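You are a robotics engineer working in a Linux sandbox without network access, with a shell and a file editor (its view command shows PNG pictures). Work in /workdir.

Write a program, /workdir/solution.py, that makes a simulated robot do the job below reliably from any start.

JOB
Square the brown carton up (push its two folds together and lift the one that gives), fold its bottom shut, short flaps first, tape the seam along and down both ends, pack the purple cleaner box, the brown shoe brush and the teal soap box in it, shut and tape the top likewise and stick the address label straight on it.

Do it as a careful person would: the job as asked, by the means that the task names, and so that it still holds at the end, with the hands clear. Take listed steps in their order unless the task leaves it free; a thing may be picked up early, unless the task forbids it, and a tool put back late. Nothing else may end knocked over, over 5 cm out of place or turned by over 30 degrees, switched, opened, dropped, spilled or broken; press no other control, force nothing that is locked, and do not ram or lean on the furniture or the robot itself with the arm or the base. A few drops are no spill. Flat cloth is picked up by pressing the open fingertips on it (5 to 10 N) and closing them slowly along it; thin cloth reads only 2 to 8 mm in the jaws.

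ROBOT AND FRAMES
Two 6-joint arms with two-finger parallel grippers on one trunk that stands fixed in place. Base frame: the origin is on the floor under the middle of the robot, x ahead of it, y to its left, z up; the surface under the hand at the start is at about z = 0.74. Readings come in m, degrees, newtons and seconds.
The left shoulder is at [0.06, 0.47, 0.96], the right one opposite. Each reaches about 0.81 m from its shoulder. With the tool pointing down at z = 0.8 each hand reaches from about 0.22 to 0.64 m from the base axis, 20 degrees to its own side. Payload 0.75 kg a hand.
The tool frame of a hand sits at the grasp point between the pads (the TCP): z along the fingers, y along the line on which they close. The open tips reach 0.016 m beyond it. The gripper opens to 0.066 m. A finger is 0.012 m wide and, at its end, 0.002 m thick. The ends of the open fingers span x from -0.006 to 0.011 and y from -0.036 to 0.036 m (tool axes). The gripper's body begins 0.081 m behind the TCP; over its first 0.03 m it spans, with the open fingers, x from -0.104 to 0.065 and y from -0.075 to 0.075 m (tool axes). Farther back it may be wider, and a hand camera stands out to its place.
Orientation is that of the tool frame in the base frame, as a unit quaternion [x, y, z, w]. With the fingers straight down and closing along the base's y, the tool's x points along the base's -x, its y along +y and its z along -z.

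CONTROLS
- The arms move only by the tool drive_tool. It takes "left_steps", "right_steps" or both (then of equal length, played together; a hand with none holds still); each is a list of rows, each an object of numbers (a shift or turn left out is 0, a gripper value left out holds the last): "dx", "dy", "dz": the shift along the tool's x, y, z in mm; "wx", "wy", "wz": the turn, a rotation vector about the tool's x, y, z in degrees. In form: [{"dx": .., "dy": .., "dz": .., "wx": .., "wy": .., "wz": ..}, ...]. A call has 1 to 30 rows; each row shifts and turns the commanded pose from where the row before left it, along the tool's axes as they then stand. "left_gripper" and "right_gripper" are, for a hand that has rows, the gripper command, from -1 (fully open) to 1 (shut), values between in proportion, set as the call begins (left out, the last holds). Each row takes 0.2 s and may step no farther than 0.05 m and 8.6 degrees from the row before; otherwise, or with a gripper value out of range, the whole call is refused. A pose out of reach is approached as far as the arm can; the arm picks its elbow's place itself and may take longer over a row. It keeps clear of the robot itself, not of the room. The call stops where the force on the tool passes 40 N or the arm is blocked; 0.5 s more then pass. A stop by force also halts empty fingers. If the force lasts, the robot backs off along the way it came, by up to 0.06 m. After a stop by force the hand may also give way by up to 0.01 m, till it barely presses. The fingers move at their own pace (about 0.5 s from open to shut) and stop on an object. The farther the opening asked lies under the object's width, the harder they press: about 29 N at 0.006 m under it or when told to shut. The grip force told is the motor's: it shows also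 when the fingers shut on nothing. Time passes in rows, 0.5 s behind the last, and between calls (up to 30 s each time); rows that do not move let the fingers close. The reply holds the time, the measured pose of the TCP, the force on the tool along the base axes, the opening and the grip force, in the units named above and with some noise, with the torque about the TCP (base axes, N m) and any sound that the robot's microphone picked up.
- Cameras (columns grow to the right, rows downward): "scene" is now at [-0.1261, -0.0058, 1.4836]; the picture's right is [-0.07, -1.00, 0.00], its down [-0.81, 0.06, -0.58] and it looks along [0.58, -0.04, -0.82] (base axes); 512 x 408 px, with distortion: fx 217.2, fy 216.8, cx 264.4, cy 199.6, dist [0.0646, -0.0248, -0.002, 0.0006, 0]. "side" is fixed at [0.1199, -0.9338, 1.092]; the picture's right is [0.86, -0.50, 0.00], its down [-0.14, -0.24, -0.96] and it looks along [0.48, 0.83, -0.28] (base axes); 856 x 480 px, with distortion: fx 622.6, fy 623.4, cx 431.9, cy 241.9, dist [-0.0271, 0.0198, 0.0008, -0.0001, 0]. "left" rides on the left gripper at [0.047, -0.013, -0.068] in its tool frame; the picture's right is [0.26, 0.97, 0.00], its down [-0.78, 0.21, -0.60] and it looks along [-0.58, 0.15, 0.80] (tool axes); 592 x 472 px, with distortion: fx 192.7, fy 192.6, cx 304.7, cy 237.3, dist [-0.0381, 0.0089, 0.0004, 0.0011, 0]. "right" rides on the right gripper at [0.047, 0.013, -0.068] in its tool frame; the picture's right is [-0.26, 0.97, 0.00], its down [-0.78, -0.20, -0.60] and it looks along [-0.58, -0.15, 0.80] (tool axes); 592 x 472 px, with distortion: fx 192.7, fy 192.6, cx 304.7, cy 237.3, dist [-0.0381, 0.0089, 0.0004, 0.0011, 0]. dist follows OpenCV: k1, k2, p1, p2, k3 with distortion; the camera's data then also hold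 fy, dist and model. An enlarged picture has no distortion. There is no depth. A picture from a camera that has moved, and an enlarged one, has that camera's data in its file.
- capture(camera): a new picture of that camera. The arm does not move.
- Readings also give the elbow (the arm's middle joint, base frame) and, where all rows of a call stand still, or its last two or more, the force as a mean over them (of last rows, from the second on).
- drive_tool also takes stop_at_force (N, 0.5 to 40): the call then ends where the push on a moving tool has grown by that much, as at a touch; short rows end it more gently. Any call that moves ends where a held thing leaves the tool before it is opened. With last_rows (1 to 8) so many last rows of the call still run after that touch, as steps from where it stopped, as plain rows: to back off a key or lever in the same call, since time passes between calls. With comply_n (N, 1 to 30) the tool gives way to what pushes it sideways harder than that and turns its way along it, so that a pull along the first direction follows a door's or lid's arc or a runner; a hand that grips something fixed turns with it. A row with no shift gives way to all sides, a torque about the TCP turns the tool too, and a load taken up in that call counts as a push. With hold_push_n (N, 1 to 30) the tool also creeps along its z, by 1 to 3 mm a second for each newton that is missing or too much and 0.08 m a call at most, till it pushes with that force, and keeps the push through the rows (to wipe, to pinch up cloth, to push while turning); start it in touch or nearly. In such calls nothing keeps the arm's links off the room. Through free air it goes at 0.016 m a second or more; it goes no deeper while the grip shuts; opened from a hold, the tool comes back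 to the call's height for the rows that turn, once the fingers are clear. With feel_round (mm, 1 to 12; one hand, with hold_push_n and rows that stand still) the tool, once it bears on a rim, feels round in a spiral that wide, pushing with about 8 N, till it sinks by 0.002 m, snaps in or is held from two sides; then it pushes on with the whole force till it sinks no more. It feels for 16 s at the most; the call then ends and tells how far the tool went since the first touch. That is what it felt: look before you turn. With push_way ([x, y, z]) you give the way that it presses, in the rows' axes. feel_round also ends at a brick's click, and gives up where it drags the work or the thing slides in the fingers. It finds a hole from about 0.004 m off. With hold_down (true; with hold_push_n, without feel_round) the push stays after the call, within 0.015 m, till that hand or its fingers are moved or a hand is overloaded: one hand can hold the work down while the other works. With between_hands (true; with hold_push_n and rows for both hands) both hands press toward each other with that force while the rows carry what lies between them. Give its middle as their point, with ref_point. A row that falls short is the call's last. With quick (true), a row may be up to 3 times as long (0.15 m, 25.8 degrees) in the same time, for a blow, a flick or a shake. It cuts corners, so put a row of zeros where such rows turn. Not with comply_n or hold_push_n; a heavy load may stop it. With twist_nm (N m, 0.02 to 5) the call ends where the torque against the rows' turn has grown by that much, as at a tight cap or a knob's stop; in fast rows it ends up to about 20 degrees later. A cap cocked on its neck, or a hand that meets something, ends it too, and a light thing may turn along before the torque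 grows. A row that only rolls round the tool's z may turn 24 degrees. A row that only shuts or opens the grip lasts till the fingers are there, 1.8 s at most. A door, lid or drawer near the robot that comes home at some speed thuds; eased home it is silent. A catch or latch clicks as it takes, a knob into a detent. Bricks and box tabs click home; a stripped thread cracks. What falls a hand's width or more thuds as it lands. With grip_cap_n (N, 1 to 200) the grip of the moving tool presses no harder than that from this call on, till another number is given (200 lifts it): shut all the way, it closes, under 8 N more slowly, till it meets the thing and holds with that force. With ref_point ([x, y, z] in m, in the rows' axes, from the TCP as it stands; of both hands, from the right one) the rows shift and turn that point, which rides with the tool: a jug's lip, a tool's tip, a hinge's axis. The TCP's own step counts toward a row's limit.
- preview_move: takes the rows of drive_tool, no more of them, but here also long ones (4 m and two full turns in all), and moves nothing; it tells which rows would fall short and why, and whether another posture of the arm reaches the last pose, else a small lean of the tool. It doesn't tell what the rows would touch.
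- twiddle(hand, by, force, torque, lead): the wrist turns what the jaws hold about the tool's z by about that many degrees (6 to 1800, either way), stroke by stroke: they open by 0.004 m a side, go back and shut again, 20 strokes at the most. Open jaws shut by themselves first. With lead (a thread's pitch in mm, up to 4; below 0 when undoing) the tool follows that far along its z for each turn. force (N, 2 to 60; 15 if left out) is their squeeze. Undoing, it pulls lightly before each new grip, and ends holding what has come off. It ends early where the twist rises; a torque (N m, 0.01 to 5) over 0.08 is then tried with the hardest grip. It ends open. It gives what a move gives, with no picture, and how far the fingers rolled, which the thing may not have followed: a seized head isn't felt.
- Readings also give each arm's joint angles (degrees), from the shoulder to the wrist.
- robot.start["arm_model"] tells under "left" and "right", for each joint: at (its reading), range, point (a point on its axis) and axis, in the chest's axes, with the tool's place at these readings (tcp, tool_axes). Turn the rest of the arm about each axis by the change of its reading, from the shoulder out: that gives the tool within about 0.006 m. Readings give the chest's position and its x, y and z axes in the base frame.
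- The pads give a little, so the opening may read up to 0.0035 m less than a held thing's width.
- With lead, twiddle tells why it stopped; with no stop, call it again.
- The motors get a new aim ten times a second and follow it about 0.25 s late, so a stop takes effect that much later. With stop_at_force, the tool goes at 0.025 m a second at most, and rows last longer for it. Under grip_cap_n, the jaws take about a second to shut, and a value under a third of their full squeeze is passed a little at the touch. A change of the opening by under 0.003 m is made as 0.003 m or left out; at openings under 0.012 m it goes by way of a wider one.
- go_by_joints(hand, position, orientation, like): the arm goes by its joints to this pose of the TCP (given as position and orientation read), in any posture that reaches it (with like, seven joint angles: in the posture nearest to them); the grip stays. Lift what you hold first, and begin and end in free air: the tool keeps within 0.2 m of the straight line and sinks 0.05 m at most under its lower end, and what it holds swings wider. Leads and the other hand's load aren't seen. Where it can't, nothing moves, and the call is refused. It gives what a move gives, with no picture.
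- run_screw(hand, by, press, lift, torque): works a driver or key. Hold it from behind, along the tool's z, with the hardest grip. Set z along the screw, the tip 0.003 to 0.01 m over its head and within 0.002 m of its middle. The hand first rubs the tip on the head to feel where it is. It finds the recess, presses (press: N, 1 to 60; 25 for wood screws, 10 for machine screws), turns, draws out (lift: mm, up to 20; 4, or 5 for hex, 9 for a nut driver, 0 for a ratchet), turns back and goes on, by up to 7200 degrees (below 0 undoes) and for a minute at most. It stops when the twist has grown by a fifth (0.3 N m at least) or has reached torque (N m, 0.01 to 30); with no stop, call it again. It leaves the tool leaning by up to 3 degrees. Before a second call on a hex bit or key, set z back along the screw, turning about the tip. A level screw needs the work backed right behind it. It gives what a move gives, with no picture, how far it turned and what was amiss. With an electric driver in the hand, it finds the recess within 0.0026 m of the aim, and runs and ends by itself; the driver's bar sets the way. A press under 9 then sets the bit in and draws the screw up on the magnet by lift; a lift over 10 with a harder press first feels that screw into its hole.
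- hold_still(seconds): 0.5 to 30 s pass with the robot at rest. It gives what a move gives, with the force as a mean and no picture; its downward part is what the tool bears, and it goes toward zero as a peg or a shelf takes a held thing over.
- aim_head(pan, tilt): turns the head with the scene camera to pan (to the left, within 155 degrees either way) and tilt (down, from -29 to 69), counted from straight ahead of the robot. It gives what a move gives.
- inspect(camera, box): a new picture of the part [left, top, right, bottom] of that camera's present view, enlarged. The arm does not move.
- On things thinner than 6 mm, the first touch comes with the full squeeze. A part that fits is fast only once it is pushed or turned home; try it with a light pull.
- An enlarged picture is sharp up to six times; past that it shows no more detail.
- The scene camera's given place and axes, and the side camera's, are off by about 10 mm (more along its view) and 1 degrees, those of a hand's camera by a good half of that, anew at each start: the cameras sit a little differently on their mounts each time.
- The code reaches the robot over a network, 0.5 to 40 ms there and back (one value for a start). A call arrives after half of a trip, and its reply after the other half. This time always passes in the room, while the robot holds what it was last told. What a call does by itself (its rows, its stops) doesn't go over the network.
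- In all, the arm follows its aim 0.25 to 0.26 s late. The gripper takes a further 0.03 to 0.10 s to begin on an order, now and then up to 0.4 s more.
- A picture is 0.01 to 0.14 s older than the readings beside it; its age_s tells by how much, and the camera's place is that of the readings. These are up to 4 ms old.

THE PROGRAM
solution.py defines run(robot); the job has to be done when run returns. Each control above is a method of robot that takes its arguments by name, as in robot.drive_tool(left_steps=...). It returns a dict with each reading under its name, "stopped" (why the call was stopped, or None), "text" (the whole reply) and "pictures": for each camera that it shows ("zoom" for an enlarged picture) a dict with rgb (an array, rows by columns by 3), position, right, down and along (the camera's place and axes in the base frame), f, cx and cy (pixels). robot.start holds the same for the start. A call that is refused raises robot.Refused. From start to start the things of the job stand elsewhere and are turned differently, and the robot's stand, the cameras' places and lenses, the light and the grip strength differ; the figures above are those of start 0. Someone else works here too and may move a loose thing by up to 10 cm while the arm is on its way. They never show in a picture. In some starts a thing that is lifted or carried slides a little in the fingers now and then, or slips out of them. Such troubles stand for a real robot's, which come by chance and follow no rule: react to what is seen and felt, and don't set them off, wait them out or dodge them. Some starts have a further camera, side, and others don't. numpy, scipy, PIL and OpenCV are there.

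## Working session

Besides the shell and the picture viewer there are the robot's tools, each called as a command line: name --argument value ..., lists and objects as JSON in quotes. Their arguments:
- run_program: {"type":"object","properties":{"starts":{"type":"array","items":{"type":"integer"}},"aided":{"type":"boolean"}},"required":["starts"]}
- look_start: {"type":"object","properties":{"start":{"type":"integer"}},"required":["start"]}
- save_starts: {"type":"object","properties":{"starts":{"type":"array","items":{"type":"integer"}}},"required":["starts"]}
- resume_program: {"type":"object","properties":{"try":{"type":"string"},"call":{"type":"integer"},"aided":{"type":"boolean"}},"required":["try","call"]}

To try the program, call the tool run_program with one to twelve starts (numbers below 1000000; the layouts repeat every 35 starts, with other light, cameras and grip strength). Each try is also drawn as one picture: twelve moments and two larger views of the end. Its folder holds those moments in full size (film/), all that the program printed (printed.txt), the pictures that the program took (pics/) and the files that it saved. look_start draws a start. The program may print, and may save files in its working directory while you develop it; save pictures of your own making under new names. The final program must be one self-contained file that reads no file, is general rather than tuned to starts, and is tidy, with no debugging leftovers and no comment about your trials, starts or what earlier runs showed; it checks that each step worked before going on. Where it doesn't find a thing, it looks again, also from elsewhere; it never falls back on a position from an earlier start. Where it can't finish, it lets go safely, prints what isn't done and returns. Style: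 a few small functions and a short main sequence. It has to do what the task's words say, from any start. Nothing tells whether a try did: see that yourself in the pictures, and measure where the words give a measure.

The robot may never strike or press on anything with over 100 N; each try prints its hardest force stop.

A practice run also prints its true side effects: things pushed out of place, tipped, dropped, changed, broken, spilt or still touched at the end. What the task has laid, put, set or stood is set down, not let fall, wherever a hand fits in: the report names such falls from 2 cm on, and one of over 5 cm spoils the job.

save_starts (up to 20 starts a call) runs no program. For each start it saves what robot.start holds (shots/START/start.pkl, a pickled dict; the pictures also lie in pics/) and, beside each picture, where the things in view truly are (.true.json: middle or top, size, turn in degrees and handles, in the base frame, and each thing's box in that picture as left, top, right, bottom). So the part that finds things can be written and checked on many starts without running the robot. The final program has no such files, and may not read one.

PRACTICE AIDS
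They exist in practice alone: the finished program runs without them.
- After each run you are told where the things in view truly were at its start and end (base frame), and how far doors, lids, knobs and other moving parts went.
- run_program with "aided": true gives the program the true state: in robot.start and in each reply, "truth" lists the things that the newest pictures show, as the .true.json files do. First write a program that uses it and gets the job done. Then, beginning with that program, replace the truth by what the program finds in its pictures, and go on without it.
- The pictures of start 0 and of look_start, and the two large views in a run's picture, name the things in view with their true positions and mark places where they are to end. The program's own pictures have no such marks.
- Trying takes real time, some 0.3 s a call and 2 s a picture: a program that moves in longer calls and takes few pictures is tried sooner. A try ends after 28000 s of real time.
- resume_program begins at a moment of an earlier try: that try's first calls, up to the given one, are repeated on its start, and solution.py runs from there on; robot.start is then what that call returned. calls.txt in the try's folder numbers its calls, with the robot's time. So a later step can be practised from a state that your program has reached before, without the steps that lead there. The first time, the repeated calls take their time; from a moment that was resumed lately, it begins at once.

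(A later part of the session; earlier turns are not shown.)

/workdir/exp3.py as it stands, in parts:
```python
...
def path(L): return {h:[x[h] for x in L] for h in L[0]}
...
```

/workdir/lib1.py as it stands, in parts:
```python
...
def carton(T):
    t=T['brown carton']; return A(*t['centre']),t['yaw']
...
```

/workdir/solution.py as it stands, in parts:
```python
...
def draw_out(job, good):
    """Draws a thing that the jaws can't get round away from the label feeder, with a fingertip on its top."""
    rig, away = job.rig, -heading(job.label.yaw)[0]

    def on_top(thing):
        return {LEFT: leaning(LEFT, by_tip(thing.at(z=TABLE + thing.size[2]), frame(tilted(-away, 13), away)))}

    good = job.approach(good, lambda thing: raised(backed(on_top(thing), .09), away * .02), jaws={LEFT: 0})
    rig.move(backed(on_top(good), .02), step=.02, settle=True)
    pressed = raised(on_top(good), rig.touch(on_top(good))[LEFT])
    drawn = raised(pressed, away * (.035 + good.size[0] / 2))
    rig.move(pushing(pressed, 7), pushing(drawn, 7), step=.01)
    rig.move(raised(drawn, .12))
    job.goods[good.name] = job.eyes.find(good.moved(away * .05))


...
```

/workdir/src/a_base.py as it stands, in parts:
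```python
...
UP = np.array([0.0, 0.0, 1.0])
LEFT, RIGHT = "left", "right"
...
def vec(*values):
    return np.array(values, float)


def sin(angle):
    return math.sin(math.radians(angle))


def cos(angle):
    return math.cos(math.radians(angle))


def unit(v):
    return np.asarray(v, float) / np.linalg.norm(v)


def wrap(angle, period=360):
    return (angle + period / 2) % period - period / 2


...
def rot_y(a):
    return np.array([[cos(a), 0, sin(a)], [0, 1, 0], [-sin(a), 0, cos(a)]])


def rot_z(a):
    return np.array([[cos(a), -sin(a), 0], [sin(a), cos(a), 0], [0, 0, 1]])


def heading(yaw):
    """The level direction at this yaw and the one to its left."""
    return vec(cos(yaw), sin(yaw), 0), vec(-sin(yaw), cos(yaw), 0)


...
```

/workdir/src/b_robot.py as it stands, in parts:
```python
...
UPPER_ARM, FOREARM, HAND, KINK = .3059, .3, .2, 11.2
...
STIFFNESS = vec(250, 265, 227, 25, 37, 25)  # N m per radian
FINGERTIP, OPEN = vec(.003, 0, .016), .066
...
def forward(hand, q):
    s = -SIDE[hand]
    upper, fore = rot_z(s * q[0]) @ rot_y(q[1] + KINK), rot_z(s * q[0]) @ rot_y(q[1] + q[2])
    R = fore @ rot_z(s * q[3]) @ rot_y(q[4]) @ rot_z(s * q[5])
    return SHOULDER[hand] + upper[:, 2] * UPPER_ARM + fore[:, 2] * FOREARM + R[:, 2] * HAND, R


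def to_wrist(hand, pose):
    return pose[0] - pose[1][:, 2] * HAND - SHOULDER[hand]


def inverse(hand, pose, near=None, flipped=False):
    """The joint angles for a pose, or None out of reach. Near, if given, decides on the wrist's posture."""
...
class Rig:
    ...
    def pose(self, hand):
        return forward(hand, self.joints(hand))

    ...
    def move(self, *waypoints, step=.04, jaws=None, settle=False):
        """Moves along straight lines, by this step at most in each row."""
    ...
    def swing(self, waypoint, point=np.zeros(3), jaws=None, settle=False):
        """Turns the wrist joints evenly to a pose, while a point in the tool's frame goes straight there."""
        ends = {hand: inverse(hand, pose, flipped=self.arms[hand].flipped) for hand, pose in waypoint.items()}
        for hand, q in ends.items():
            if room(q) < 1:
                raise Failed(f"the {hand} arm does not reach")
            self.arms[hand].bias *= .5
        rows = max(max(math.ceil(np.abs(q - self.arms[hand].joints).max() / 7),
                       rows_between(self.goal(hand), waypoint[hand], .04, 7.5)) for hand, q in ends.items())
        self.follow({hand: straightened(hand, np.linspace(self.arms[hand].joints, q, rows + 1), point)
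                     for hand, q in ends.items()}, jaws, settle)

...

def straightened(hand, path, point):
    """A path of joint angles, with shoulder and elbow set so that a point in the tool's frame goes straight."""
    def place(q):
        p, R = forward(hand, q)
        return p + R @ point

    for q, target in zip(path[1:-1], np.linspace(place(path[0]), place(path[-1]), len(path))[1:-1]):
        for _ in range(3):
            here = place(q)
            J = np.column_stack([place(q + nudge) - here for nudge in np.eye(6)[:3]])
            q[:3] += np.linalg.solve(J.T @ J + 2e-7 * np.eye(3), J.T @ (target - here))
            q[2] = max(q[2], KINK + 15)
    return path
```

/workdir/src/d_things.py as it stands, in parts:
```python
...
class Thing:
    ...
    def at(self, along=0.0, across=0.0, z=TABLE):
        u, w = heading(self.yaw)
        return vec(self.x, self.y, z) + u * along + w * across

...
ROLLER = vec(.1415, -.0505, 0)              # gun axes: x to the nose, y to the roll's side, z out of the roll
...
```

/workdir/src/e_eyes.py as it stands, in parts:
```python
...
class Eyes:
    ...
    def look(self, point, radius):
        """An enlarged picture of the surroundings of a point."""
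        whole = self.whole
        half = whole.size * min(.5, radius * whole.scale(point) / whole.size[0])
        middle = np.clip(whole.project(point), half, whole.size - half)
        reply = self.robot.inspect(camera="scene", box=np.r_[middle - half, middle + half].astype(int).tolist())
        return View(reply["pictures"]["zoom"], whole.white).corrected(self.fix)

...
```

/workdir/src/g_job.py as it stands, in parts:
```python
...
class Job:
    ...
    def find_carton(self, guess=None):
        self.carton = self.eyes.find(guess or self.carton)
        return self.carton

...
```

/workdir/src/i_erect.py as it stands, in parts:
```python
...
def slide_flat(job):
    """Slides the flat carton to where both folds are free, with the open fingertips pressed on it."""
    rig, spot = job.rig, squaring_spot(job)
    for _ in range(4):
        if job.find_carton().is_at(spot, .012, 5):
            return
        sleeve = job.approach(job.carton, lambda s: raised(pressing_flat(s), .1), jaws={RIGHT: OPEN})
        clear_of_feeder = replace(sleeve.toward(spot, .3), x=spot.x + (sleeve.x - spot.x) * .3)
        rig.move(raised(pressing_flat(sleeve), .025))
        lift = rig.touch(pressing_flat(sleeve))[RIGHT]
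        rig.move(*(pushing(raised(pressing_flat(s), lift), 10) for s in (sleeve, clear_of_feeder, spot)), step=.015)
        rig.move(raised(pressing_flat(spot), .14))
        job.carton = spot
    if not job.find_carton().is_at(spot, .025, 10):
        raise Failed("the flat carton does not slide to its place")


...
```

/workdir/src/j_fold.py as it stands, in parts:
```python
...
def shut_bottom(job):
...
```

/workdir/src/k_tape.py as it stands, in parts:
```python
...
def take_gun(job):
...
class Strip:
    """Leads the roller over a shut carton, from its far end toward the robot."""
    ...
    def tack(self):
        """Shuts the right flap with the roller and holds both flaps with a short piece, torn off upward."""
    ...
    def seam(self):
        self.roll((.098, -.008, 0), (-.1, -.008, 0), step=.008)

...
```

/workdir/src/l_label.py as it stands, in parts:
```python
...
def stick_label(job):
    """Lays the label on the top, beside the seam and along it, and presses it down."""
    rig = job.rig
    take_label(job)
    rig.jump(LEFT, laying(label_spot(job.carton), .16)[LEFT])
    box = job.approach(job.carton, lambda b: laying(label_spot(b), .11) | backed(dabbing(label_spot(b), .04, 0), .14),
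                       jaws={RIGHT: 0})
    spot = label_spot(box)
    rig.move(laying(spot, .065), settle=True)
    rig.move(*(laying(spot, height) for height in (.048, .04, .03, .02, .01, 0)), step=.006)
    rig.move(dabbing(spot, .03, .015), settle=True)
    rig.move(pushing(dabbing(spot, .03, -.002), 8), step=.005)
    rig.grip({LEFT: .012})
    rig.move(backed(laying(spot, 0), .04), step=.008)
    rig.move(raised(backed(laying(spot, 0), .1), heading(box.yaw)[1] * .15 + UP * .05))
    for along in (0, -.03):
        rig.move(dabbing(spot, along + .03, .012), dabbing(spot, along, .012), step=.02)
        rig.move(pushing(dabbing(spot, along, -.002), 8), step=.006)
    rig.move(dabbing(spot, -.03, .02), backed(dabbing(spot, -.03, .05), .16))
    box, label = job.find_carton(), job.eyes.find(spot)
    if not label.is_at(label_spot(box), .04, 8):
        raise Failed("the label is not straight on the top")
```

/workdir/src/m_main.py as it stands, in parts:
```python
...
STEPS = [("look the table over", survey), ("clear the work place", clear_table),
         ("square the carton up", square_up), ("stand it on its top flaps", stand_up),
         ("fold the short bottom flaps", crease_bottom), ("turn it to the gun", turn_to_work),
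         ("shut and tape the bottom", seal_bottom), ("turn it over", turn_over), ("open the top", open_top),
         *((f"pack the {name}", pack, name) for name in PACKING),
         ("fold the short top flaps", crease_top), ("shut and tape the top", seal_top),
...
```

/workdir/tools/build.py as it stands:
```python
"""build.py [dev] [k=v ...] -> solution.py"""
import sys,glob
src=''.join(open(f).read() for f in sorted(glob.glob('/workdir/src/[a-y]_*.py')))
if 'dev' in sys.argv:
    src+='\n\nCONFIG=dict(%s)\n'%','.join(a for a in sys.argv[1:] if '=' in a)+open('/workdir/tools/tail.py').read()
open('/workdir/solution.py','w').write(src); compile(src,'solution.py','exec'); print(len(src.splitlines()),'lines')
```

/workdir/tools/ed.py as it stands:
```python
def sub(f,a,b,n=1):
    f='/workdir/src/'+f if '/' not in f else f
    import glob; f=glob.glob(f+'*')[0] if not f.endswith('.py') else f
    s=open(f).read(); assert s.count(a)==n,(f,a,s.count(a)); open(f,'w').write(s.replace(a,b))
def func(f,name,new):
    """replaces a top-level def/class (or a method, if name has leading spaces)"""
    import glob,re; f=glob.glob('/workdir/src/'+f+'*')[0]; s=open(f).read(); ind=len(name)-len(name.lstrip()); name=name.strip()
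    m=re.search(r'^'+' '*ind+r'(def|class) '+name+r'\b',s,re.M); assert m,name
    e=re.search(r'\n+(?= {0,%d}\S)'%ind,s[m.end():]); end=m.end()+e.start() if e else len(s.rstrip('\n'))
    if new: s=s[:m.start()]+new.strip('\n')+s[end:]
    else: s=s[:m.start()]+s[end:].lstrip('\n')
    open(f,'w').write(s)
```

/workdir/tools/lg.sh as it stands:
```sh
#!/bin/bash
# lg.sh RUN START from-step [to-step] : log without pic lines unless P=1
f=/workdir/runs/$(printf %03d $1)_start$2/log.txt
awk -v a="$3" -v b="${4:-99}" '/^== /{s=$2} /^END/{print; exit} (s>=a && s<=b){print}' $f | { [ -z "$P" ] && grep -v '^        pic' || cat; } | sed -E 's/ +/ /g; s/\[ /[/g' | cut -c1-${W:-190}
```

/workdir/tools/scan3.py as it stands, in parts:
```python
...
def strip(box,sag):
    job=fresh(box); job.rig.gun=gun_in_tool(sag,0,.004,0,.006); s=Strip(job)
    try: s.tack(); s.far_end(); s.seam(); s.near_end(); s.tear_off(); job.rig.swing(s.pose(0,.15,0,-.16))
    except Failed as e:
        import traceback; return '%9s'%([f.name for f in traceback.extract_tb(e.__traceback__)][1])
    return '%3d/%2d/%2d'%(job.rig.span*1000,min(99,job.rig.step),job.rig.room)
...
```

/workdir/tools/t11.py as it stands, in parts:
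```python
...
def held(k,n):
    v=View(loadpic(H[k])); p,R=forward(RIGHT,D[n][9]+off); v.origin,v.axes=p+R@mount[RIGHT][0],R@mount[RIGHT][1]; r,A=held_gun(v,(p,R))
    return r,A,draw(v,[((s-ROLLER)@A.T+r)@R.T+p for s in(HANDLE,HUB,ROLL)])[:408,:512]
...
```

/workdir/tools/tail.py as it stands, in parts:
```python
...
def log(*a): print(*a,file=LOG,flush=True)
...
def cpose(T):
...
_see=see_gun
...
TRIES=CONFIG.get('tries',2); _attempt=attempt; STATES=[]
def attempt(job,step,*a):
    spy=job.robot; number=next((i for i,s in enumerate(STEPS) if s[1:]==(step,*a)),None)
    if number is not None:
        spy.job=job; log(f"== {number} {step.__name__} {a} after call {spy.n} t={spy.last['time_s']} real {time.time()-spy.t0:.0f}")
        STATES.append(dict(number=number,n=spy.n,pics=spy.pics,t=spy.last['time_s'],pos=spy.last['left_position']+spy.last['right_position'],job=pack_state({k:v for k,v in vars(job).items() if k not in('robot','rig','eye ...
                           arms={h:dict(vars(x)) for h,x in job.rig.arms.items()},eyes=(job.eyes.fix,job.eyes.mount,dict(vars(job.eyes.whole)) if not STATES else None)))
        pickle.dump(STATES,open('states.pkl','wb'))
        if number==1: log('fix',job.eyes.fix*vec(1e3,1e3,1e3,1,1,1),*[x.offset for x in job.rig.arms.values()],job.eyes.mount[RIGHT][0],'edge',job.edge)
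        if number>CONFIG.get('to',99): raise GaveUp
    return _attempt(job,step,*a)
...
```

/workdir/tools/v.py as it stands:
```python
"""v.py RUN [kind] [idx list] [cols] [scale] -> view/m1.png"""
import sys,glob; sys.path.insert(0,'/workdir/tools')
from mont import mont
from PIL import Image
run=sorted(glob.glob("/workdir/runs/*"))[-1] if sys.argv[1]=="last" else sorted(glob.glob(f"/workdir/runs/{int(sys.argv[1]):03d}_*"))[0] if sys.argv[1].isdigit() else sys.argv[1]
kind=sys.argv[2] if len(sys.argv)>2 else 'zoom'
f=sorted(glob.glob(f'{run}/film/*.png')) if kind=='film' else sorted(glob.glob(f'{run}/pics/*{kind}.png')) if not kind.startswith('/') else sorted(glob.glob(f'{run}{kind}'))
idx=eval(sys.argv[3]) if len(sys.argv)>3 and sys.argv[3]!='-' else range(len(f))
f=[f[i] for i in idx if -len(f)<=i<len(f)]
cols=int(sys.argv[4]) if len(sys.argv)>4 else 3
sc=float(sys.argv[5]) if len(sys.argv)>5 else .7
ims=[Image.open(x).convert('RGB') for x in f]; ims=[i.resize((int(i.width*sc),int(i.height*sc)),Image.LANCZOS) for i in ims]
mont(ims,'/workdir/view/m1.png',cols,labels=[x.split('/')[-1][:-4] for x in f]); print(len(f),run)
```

View /workdir/view/m1.png

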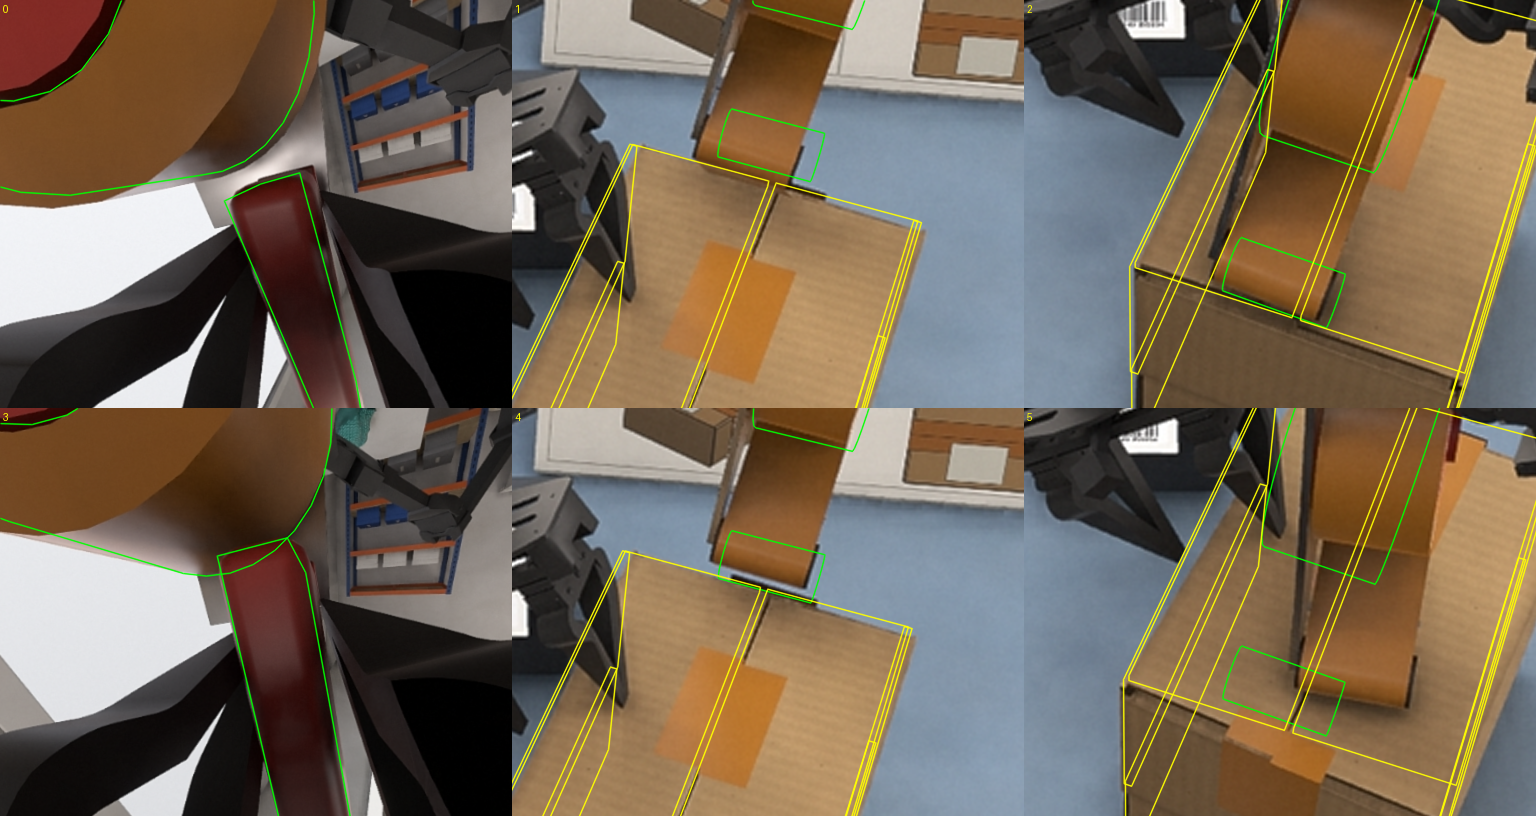

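```bash
cd /workdir/tools
python - <<'E'
from ed import *
func('b_','pushing','''
def pushing(waypoint, force, point=FINGERTIP):
    """The waypoint at which the soft joints make the hands push with this force at this point of the tool."""
    def beyond(hand, pose):
        q = inverse(hand, pose)
        if q is None:
            return pose
        levers = np.degrees([place_of(hand, q + nudge, point) - place_of(hand, q, point) for nudge in np.eye(6)])
        return forward(hand, q + np.degrees(levers @ force / STIFFNESS))

    return {hand: beyond(hand, pose) for hand, pose in waypoint.items()}
''')
sub('b_','''def to_wrist(''','''def place_of(hand, q, point):
    p, R = forward(hand, q)
    return p + R @ point


def to_wrist(''')
func('b_','straightened','''
def straightened(hand, path, point):
    """A path of joint angles, with shoulder and elbow set so that a point in the tool's frame goes straight."""
    line = np.linspace(place_of(hand, path[0], point), place_of(hand, path[-1], point), len(path))
    for q, target in zip(path[1:-1], line[1:-1]):
        for _ in range(3):
            here = place_of(hand, q, point)
            J = np.column_stack([place_of(hand, q + nudge, point) - here for nudge in np.eye(6)[:3]])
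            q[:3] += np.linalg.solve(J.T @ J + 2e-7 * np.eye(3), J.T @ (target - here))
            q[2] = max(q[2], KINK + 15)
    return path
''')
sub('i_','lift), 10)','lift), -10 * UP)')
sub('h_','pushing(pressed, 7), pushing(drawn, 7)','pushing(pressed, -7 * UP), pushing(drawn, -7 * UP)')
sub('l_','-.002), 8)','-.002), -8 * UP)',2)
T='/workdir/tools/tail.py'
sub(T,'''def attempt(job,step,*a):
    spy=job.robot; number=next((i for i,s in enumerate(STEPS) if s[1:]==(step,*a)),None)
    if number is not None:
        spy.job=job; log(f"== {number} {step.__name__} {a} after call {spy.n} t={spy.last['time_s']} real {time.time()-spy.t0:.0f}")
''','''def checkpoint(job,number,name):
        spy=job.robot; spy.job=job; log(f"== {number} {name} after call {spy.n} t={spy.last['time_s']} real {time.time()-spy.t0:.0f}")
''')
sub(T,'''        if number==1: log('fix\'''','''def attempt(job,step,*a):
    spy=job.robot; number=next((i for i,s in enumerate(STEPS) if s[1:]==(step,*a)),None)
    if number is not None:
        checkpoint(job,number,step.__name__)
        if number==1: log('fix\'''')
E
cat > exp.py <<'E'
def probe(job,held,tag):
    spy=job.robot; box=job.carton; u,w=heading(box.yaw); B=np.array([u,w,UP]); p,R=job.rig.pose(RIGHT)
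    try: new=_see(job)
    except Failed: new=held
    job.eyes.look(box.at(z=box.top+.05),.24); T=spy.T; k=T.get('red tape gun'); c=cpose(T); txt=''
    if k and c and 'handles' in k:
        yaw=wrap(math.degrees(math.atan2(c[1][1,0],c[1][0,0]))+45,180)-45; ut,wt=heading(yaw); d=vec(*k['centre'])-k['handles'][0]
        a=rot_z(yaw)@rot_y(10.6)@rot_z(-yaw)@unit(d) if 0 else unit(d); n=unit(np.cross(-wt,a)); ang=math.atan2(.0175,.0936); a2=a*math.cos(ang)-n*math.sin(ang); b2=np.cross(-wt,a2)
        r=k['centre']+a2*ROLLER[0]+b2*ROLLER[1]-c[0]-UP*.048
        txt=f"TRUE{np.round(1000*vec(r@ut,r@wt,r[2])).astype(int)} tilt{math.degrees(math.asin(a2@wt)):.0f} lean{math.degrees(math.asin(a2@ut)):.0f} cyaw{yaw:.1f}"
    f=lambda h:np.round(1000*B@(p+R@h[0]-box.at(z=box.top))).astype(int)
    log(f'   P pic{spy.pics} {tag} old{f(held)} new{f(new)} sag{math.degrees(math.asin(new[1][2,0])):.0f} skew{math.degrees(math.asin(new[1][1,0])):.0f}',txt)
    return new
def loaded(strip,place,force=vec(0,0,0)):
    return pushing(pushing(strip.pose(*place),force,strip.held[0]),3.4*UP,strip.held[0]-strip.held[1]@(ROLLER-vec(.03,0,0)))
def e1(job):
    rig=job.rig; shut_bottom(job); take_gun(job); job.find_carton(); s=Strip(job); s.tack(); job.find_carton(replace(job.carton,right=90)); checkpoint(job,60,'tacked')
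    e2(job)
def e2(job):
    rig=job.rig; s=Strip(job); u,w=heading(job.carton.yaw)
    for N in(7,12):
        rig.move(loaded(s,(.098,.05,0)),step=.03); s.held=probe(job,s.held,'above')
        rig.move(loaded(s,(.098,.022,0)),step=.03,settle=True); probe(job,s.held,'near')
        for a in(.098,.06,.02,-.02,-.06,-.1):
            rig.move(loaded(s,(a,.0125,0),-N*UP),step=.008); probe(job,s.held,f'N{N} {a}')
        rig.move(loaded(s,(-.1,.03,0)),step=.01); probe(job,s.held,'up')
        rig.move(loaded(s,(-.1,.14,0)),step=.025); s.held=probe(job,s.held,'torn'); job.find_carton()
E
python build.py dev src=74 exp=\"e1\"
```

```text
1882 lines
```

resume_program --try "074_start22" --call 246 --aided true

```text
start 22: the program ran to its end; ended at 345 s after 98 calls; force stops 0; side effects: pk carton back bottom is still touched; pk gun is still touched; picture: runs/075_start22/film.png
truly, at the start (base frame, m): brown carton middle [0.418, -0.253, 0.742], turned -94.0 degrees; purple cleaner box middle [0.32, -0.041, 0.761], turned -96.0 degrees; brown carton inside top [0.379, -0.251, 0.818], turned -94.0 degrees; brown shoe brush middle [0.452, -0.056, 0.756], turned -54.0 degrees; teal soap box middle [0.448, 0.081, 0.754], turned 78.0 degrees; address label middle [0.545, 0.013, 0.815], turned -89.0 degrees; brown carton back wall middle [0.408, -0.403, 0.751], turned to 178.0 degrees (shut 90.0, open 0.0); brown carton back bottom flap middle [0.325, -0.397, 0.751], turned to 0.0 degrees (shut 90.0, open 0.0); brown carton back top flap middle [0.492, -0.409, 0.751], turned to 0.0 degrees (shut 90.0, open 0.0); brown carton front bottom flap middle [0.335, -0.248, 0.742], turned to 0.0 degrees (shut 90.0, open 0.0); brown carton left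 wall middle [0.421, -0.218, 0.748], turned to 2.0 degrees (shut 90.0, open 0.0); brown carton left bottom flap middle [0.341, -0.213, 0.748], turned to 0.0 degrees (shut 90.0, open 0.0); brown carton front top flap middle [0.502, -0.259, 0.742], turned to 0.0 degrees (shut 90.0, open 0.0); brown carton left top flap middle [0.5, -0.224, 0.748], turned to 0.0 degrees (shut 90.0, open 0.0); folded teal t-shirt middle [0.428, 0.313, 0.771], turned -89.0 degrees; folded teal t-shirt middle [0.431, 0.317, 0.75], turned -91.0 degrees
truly, at the end (base frame, m): brown carton middle [0.324, -0.162, 0.861], turned -20.0 degrees; purple cleaner box middle [0.416, 0.491, 0.761], turned 1.0 degrees; brown carton inside top [0.35, -0.09, 0.901], turned -20.0 degrees; brown shoe brush middle [0.557, 0.52, 0.756], turned -88.0 degrees; teal soap box middle [0.292, 0.527, 0.754], turned 90.0 degrees; address label middle [0.545, 0.013, 0.815], turned -89.0 degrees; brown carton back bottom flap middle [0.366, -0.054, 0.907], turned to 90.8 degrees (shut 90.0, open 0.0); brown carton back wall middle [0.379, -0.018, 0.861], turned to 91.1 degrees (shut 90.0, open 0.0); red tape gun middle [0.309, -0.073, 1.194], turned 140.0 degrees; brown carton right bottom flap middle [0.422, -0.115, 0.896], turned to 100.4 degrees (shut 90.0, open 0.0); brown carton front bottom flap middle [0.337, -0.126, 0.907], turned to 90.6 degrees (shut 90.0, open 0.0); brown carton left bottom flap middle [0.282, -0.066, 0.899], turned to 96.2 degrees (shut 90.0, open 0.0); brown carton back top flap middle [0.379, -0.018, 0.778], turned to -1.4 degrees (shut 90.0, open 0.0); brown carton right wall middle [0.457, -0.128, 0.861], turned to 88.9 degrees (shut 90.0, open 0.0); brown carton left wall middle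 [0.246, -0.053, 0.861], turned to 88.9 degrees (shut 90.0, open 0.0); brown carton left top flap middle [0.246, -0.053, 0.781], turned to -0.0 degrees (shut 90.0, open 0.0)
truly, parts that move: brown carton back wall turns from 90 (shut) to 0 (open) degrees: 178 at the start, 45 to 178 on the way, 91.1 at the end; brown carton back bottom flap turns from 90 (shut) to 0 (open) degrees: 0 at the start, -1.2 to 90.8 on the way, 90.8 at the end; brown carton back top flap turns from 90 (shut) to 0 (open) degrees: 0 at the start, -2 to 0.8 on the way, -1.4 at the end; brown carton front bottom flap turns from 90 (shut) to 0 (open) degrees: 0 at the start, -1.4 to 90.7 on the way, 90.6 at the end; brown carton left wall turns from 90 (shut) to 0 (open) degrees: 2 at the start, 2 to 135 on the way, 88.9 at the end; brown carton left bottom flap turns from 90 (shut) to 0 (open) degrees: 0 at the start, -11.2 to 158.7 on the way, 96.2 at the end; brown carton front top flap turns from 90 (shut) to 0 (open) degrees: 0 at the start, 0 to 3.3 on the way, 2.8 at the end; brown carton left top flap turns from 90 (shut) to 0 (open) degrees: 0 at the start, 0 to 0 on the way, -0 at the end
```

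```bash
cd /workdir; tools/lg.sh 75 22 0 | cut -c1-170
```

```text
state from /workdir/runs/074_start22/states.pkl 6 0.0005999999999999339
 247 245.8 shut_bottom:2 d3 L[1 -1 4] w66 F18 R[0 1 3] w66 F14 
 248 251.4 shut_bottom:3 d25 L[0 2 1] w66 F5 R[0 -1 2] w66 F11 
 find pic0 shut_bottom:3 carton (0.358 -0.093 -19) left2 right-0 err[9 2 0] | c[0.349 -0.095 0.861] yaw-19.6 uz0.00 vz-1.00 th89 lb96 rb96 0.1s
 250 253.1 shut_bottom:4 d4 L[-2 -1 -1] w66 F5 R[-2 -4 -3] w66 F6 
 251 254.0 shut_bottom:4 d1 L[-3 -1 -1] w66 F17 R[-5 -1 -5] w66 F11 
 252 254.7 shut_bottom:4 d1 L[1 2 -2] w66 F19 R[-1 1 0] w66 F8 
 253 257.1 shut_bottom:5 d9 L[14 4 12] w66 F20 R[6 5 9] w66 F13 
 254 259.0 hold_shut:3 d7 L[7 -4 17] w66 F15 R[6 8 15] w66 F16 
 255 264.5 hold_shut:6 h0 
 256 266.2 hold_shut:7 d6 R[2 0 4] w66 F11 
 find pic1 hold_shut:8 carton (0.361 -0.088 -18) right56 err[9 2 0] | c[0.352 -0.091 0.861] yaw-19.6 uz0.00 vz-1.00 th89 bb91 fb52 lb96 rb96 0.2s
 258 271.7 take_gun:2 d24 R[0 -3 0] w55 F16 
 find pic2 take_gun:2 tape gun (0.536 -0.629 4) err[10 4] -0 z0.769 tilt0 0.1s
 260 272.7 take_gun:3 d2 R[0 -5 2] w55 F7 
 261 273.8 take_gun:4 d3 R[-1 -6 3] w55 F6 
 262 274.6 take_gun:4 d1 R[-1 -1 -2] w55 F6 
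 263 275.4 take_gun:4 d1 R[-2 1 -3] w55 F16 
 264 276.7 take_gun:5 d4 R[-1 2 2] w55 F9 
 265 277.4 take_gun:5 d1 R[0 1 1] w55 F20 
 266 278.7 take_gun:6 d3 R[1 -1 2] w22 F13 
 267 281.4 take_gun:9 d11 R[0 2 -10] w22 F12 
 find pic3 e1:1 carton (0.360 -0.088 -19) right56 err[8 2 0] | c[0.352 -0.091 0.861] yaw-19.6 uz0.00 vz-1.00 th89 bb91 fb52 lb96 rb96 0.1s
 gun cap1 sag32 skew-2 roller[0.167 0.025 0.092] [3 3 4]
 270 288.4 tack:2 d30 R[41 -210 -101] w22 F10 
 271 292.0 tack:2 d15 R[4 1 -11] w22 F18 
 gun cap2 sag34 skew-1 roller[0.165 0.027 0.099] [7 5 3]
 273 293.4 tack:4 d3 R[3 1 -9] w22 F18 
 274 294.1 tack:4 d1 R[-1 1 -1] w22 F16 
 275 298.4 tack:5 d19 R[-2 -3 20] w22 F15 heard: rip, rip 
 276 300.5 tack:6 d8 R[-2 -2 -5] w22 F23 heard: snap 
 gun cap3 sag31 skew1 roller[0.168 0.035 0.091] [7 5 3]
 find pic4 e1:1 carton (0.360 -0.088 -19) err[8 2 0] | c[0.352 -0.09 0.861] yaw-19.5 uz-0.00 vz-1.00 th89 bb91 fb91 lb98 rb98 0.1s
== 60 tacked after call 278 t=300.5 real 72
 gun cap4 sag32 skew1 roller[0.167 0.034 0.092] [5 5 2]
 280 302.9 e2:3 d6 R[0 -1 0] w22 F4 
 P pic5 above old[99 5 58] new[99 5 58] sag32 skew1 TRUE[98 2 55] tilt0 lean-1 cyaw-19.6
 283 304.2 e2:4 d2 R[-2 0 1] w22 F3 
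 P pic6 near old[98 5 31] new[98 5 31] sag32 skew1 TRUE[96 2 27] tilt0 lean-1 cyaw-19.6
 286 306.1 e2:6 d5 R[0 1 10] w22 F16 heard: rip 
 P pic7 N7 0.098 old[101 -2 13] new[101 -4 13] sag31 skew1 TRUE[99 -5 11] tilt-2 lean-1 cyaw-19.7
 289 308.3 e2:6 d6 R[-2 -2 10] w22 F17 heard: rip 
 P pic8 N7 0.06 old[65 -5 14] new[65 -6 14] sag32 skew1 TRUE[63 -10 11] tilt-2 lean-0 cyaw-19.7
 292 310.5 e2:6 d7 R[-1 -2 9] w22 F16 
 P pic9 N7 0.02 old[24 -6 13] new[25 -6 13] sag32 skew1 TRUE[21 -11 11] tilt-2 lean-1 cyaw-19.7
 295 312.8 e2:6 d7 R[0 -3 9] w22 F15 heard: snap, rip 
 P pic10 N7 -0.02 old[-15 -7 13] new[-14 -7 12] sag32 skew1 TRUE[-17 -10 11] tilt-1 lean-0 cyaw-19.7
 298 315.1 e2:6 d7 R[-1 -2 8] w22 F15 
 P pic11 N7 -0.06 old[-56 -5 12] new[-56 -6 12] sag32 skew1 TRUE[-60 -11 11] tilt-2 lean-1 cyaw-19.7
 301 317.3 e2:6 d7 R[-1 -1 8] w22 F15 heard: snap 
 P pic12 N7 -0.1 old[-98 -5 12] new[-98 -4 12] sag32 skew1 TRUE[-100 -10 11] tilt-2 lean-1 cyaw-19.6
 304 319.1 e2:7 d5 R[-4 0 -1] w22 F14 
 P pic13 up old[-102 3 37] new[-102 4 37] sag32 skew1 TRUE[-104 -3 36] tilt-0 lean-2 cyaw-19.5
 307 321.2 e2:8 d6 R[-4 1 -2] w22 F19 
 P pic14 torn old[-105 3 146] new[-105 4 146] sag32 skew1 TRUE[-105 -2 144] tilt-0 lean-2 cyaw-19.5
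 find pic15 e2:8 carton (0.362 -0.088 -19) err[10 2 0] | c[0.352 -0.09 0.861] yaw-19.5 uz-0.00 vz-1.00 th89 bb91 fb91 lb96 rb100 0.1s
 311 324.0 e2:3 d9 R[-2 -2 -1] w22 F21 
 P pic16 above old[97 2 58] new[100 6 57] sag34 skew0 TRUE[101 5 53] tilt2 lean-0 cyaw-19.5
 314 325.2 e2:4 d2 R[-2 -1 1] w22 F4 
 315 326.0 e2:4 d1 R[-1 0 -7] w22 F19 
 316 326.7 e2:4 d1 R[0 0 -1] w22 F21 
 P pic17 near old[98 4 29] new[96 0 29] sag32 skew1 TRUE[100 3 25] tilt-0 lean-1 cyaw-19.6
 319 328.8 e2:6 d6 R[4 1 24] w22 F19 heard: rip 
 P pic18 N12 0.098 old[109 -4 15] new[106 -3 15] sag34 skew1 TRUE[105 -6 10] tilt-2 lean-1 cyaw-19.7
 322 331.1 e2:6 d6 R[1 0 23] w22 F17 heard: rip 
 P pic19 N12 0.06 old[71 -8 14] new[67 -4 15] sag36 skew1 TRUE[67 -7 11] tilt-1 lean-0 cyaw-19.7
 325 333.3 e2:6 d7 R[1 -1 21] w22 F16 heard: rip 
 P pic20 N12 0.02 old[29 -10 13] new[25 -3 15] sag37 skew1 TRUE[25 -9 11] tilt-2 lean-1 cyaw-19.7
 328 335.6 e2:6 d7 R[1 0 21] w22 F16 heard: rip 
 P pic21 N12 -0.02 old[-11 -8 14] new[-16 -1 15] sag37 skew1 TRUE[-16 -9 11] tilt-2 lean-1 cyaw-19.6
 331 337.9 e2:6 d7 R[1 0 21] w22 F15 heard: rip 
 P pic22 N12 -0.06 old[-53 -9 13] new[-57 -3 15] sag36 skew1 TRUE[-57 -10 11] tilt-2 lean-1 cyaw-19.6
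 334 340.1 e2:6 d7 R[2 0 20] w22 F15 heard: rip 
 P pic23 N12 -0.1 old[-94 -8 13] new[-98 -1 15] sag37 skew1 TRUE[-99 -8 11] tilt-1 lean-2 cyaw-19.6
 337 342.2 e2:7 d6 R[-1 0 3] w22 F13 
 P pic24 up old[-99 5 41] new[-104 6 41] sag34 skew2 TRUE[-103 6 39] tilt1 lean-3 cyaw-19.6
 340 344.2 e2:8 d6 R[0 1 -1] w22 F20 heard: snap 
 P pic25 torn old[-101 5 147] new[-105 13 149] sag37 skew1 TRUE[-103 6 146] tilt1 lean-3 cyaw-19.6
 find pic26 e2:8 carton (0.363 -0.088 -19) err[11 2 0] | c[0.351 -0.09 0.861] yaw-19.6 uz-0.00 vz-1.00 th89 bb91 fb91 lb96 rb100 0.1s
END 344 344.2 c[0.352 -0.09 0.861] yaw-19.6 uz-0.00 vz-1.00 th89 bb91 fb91 lb96 rb100
```

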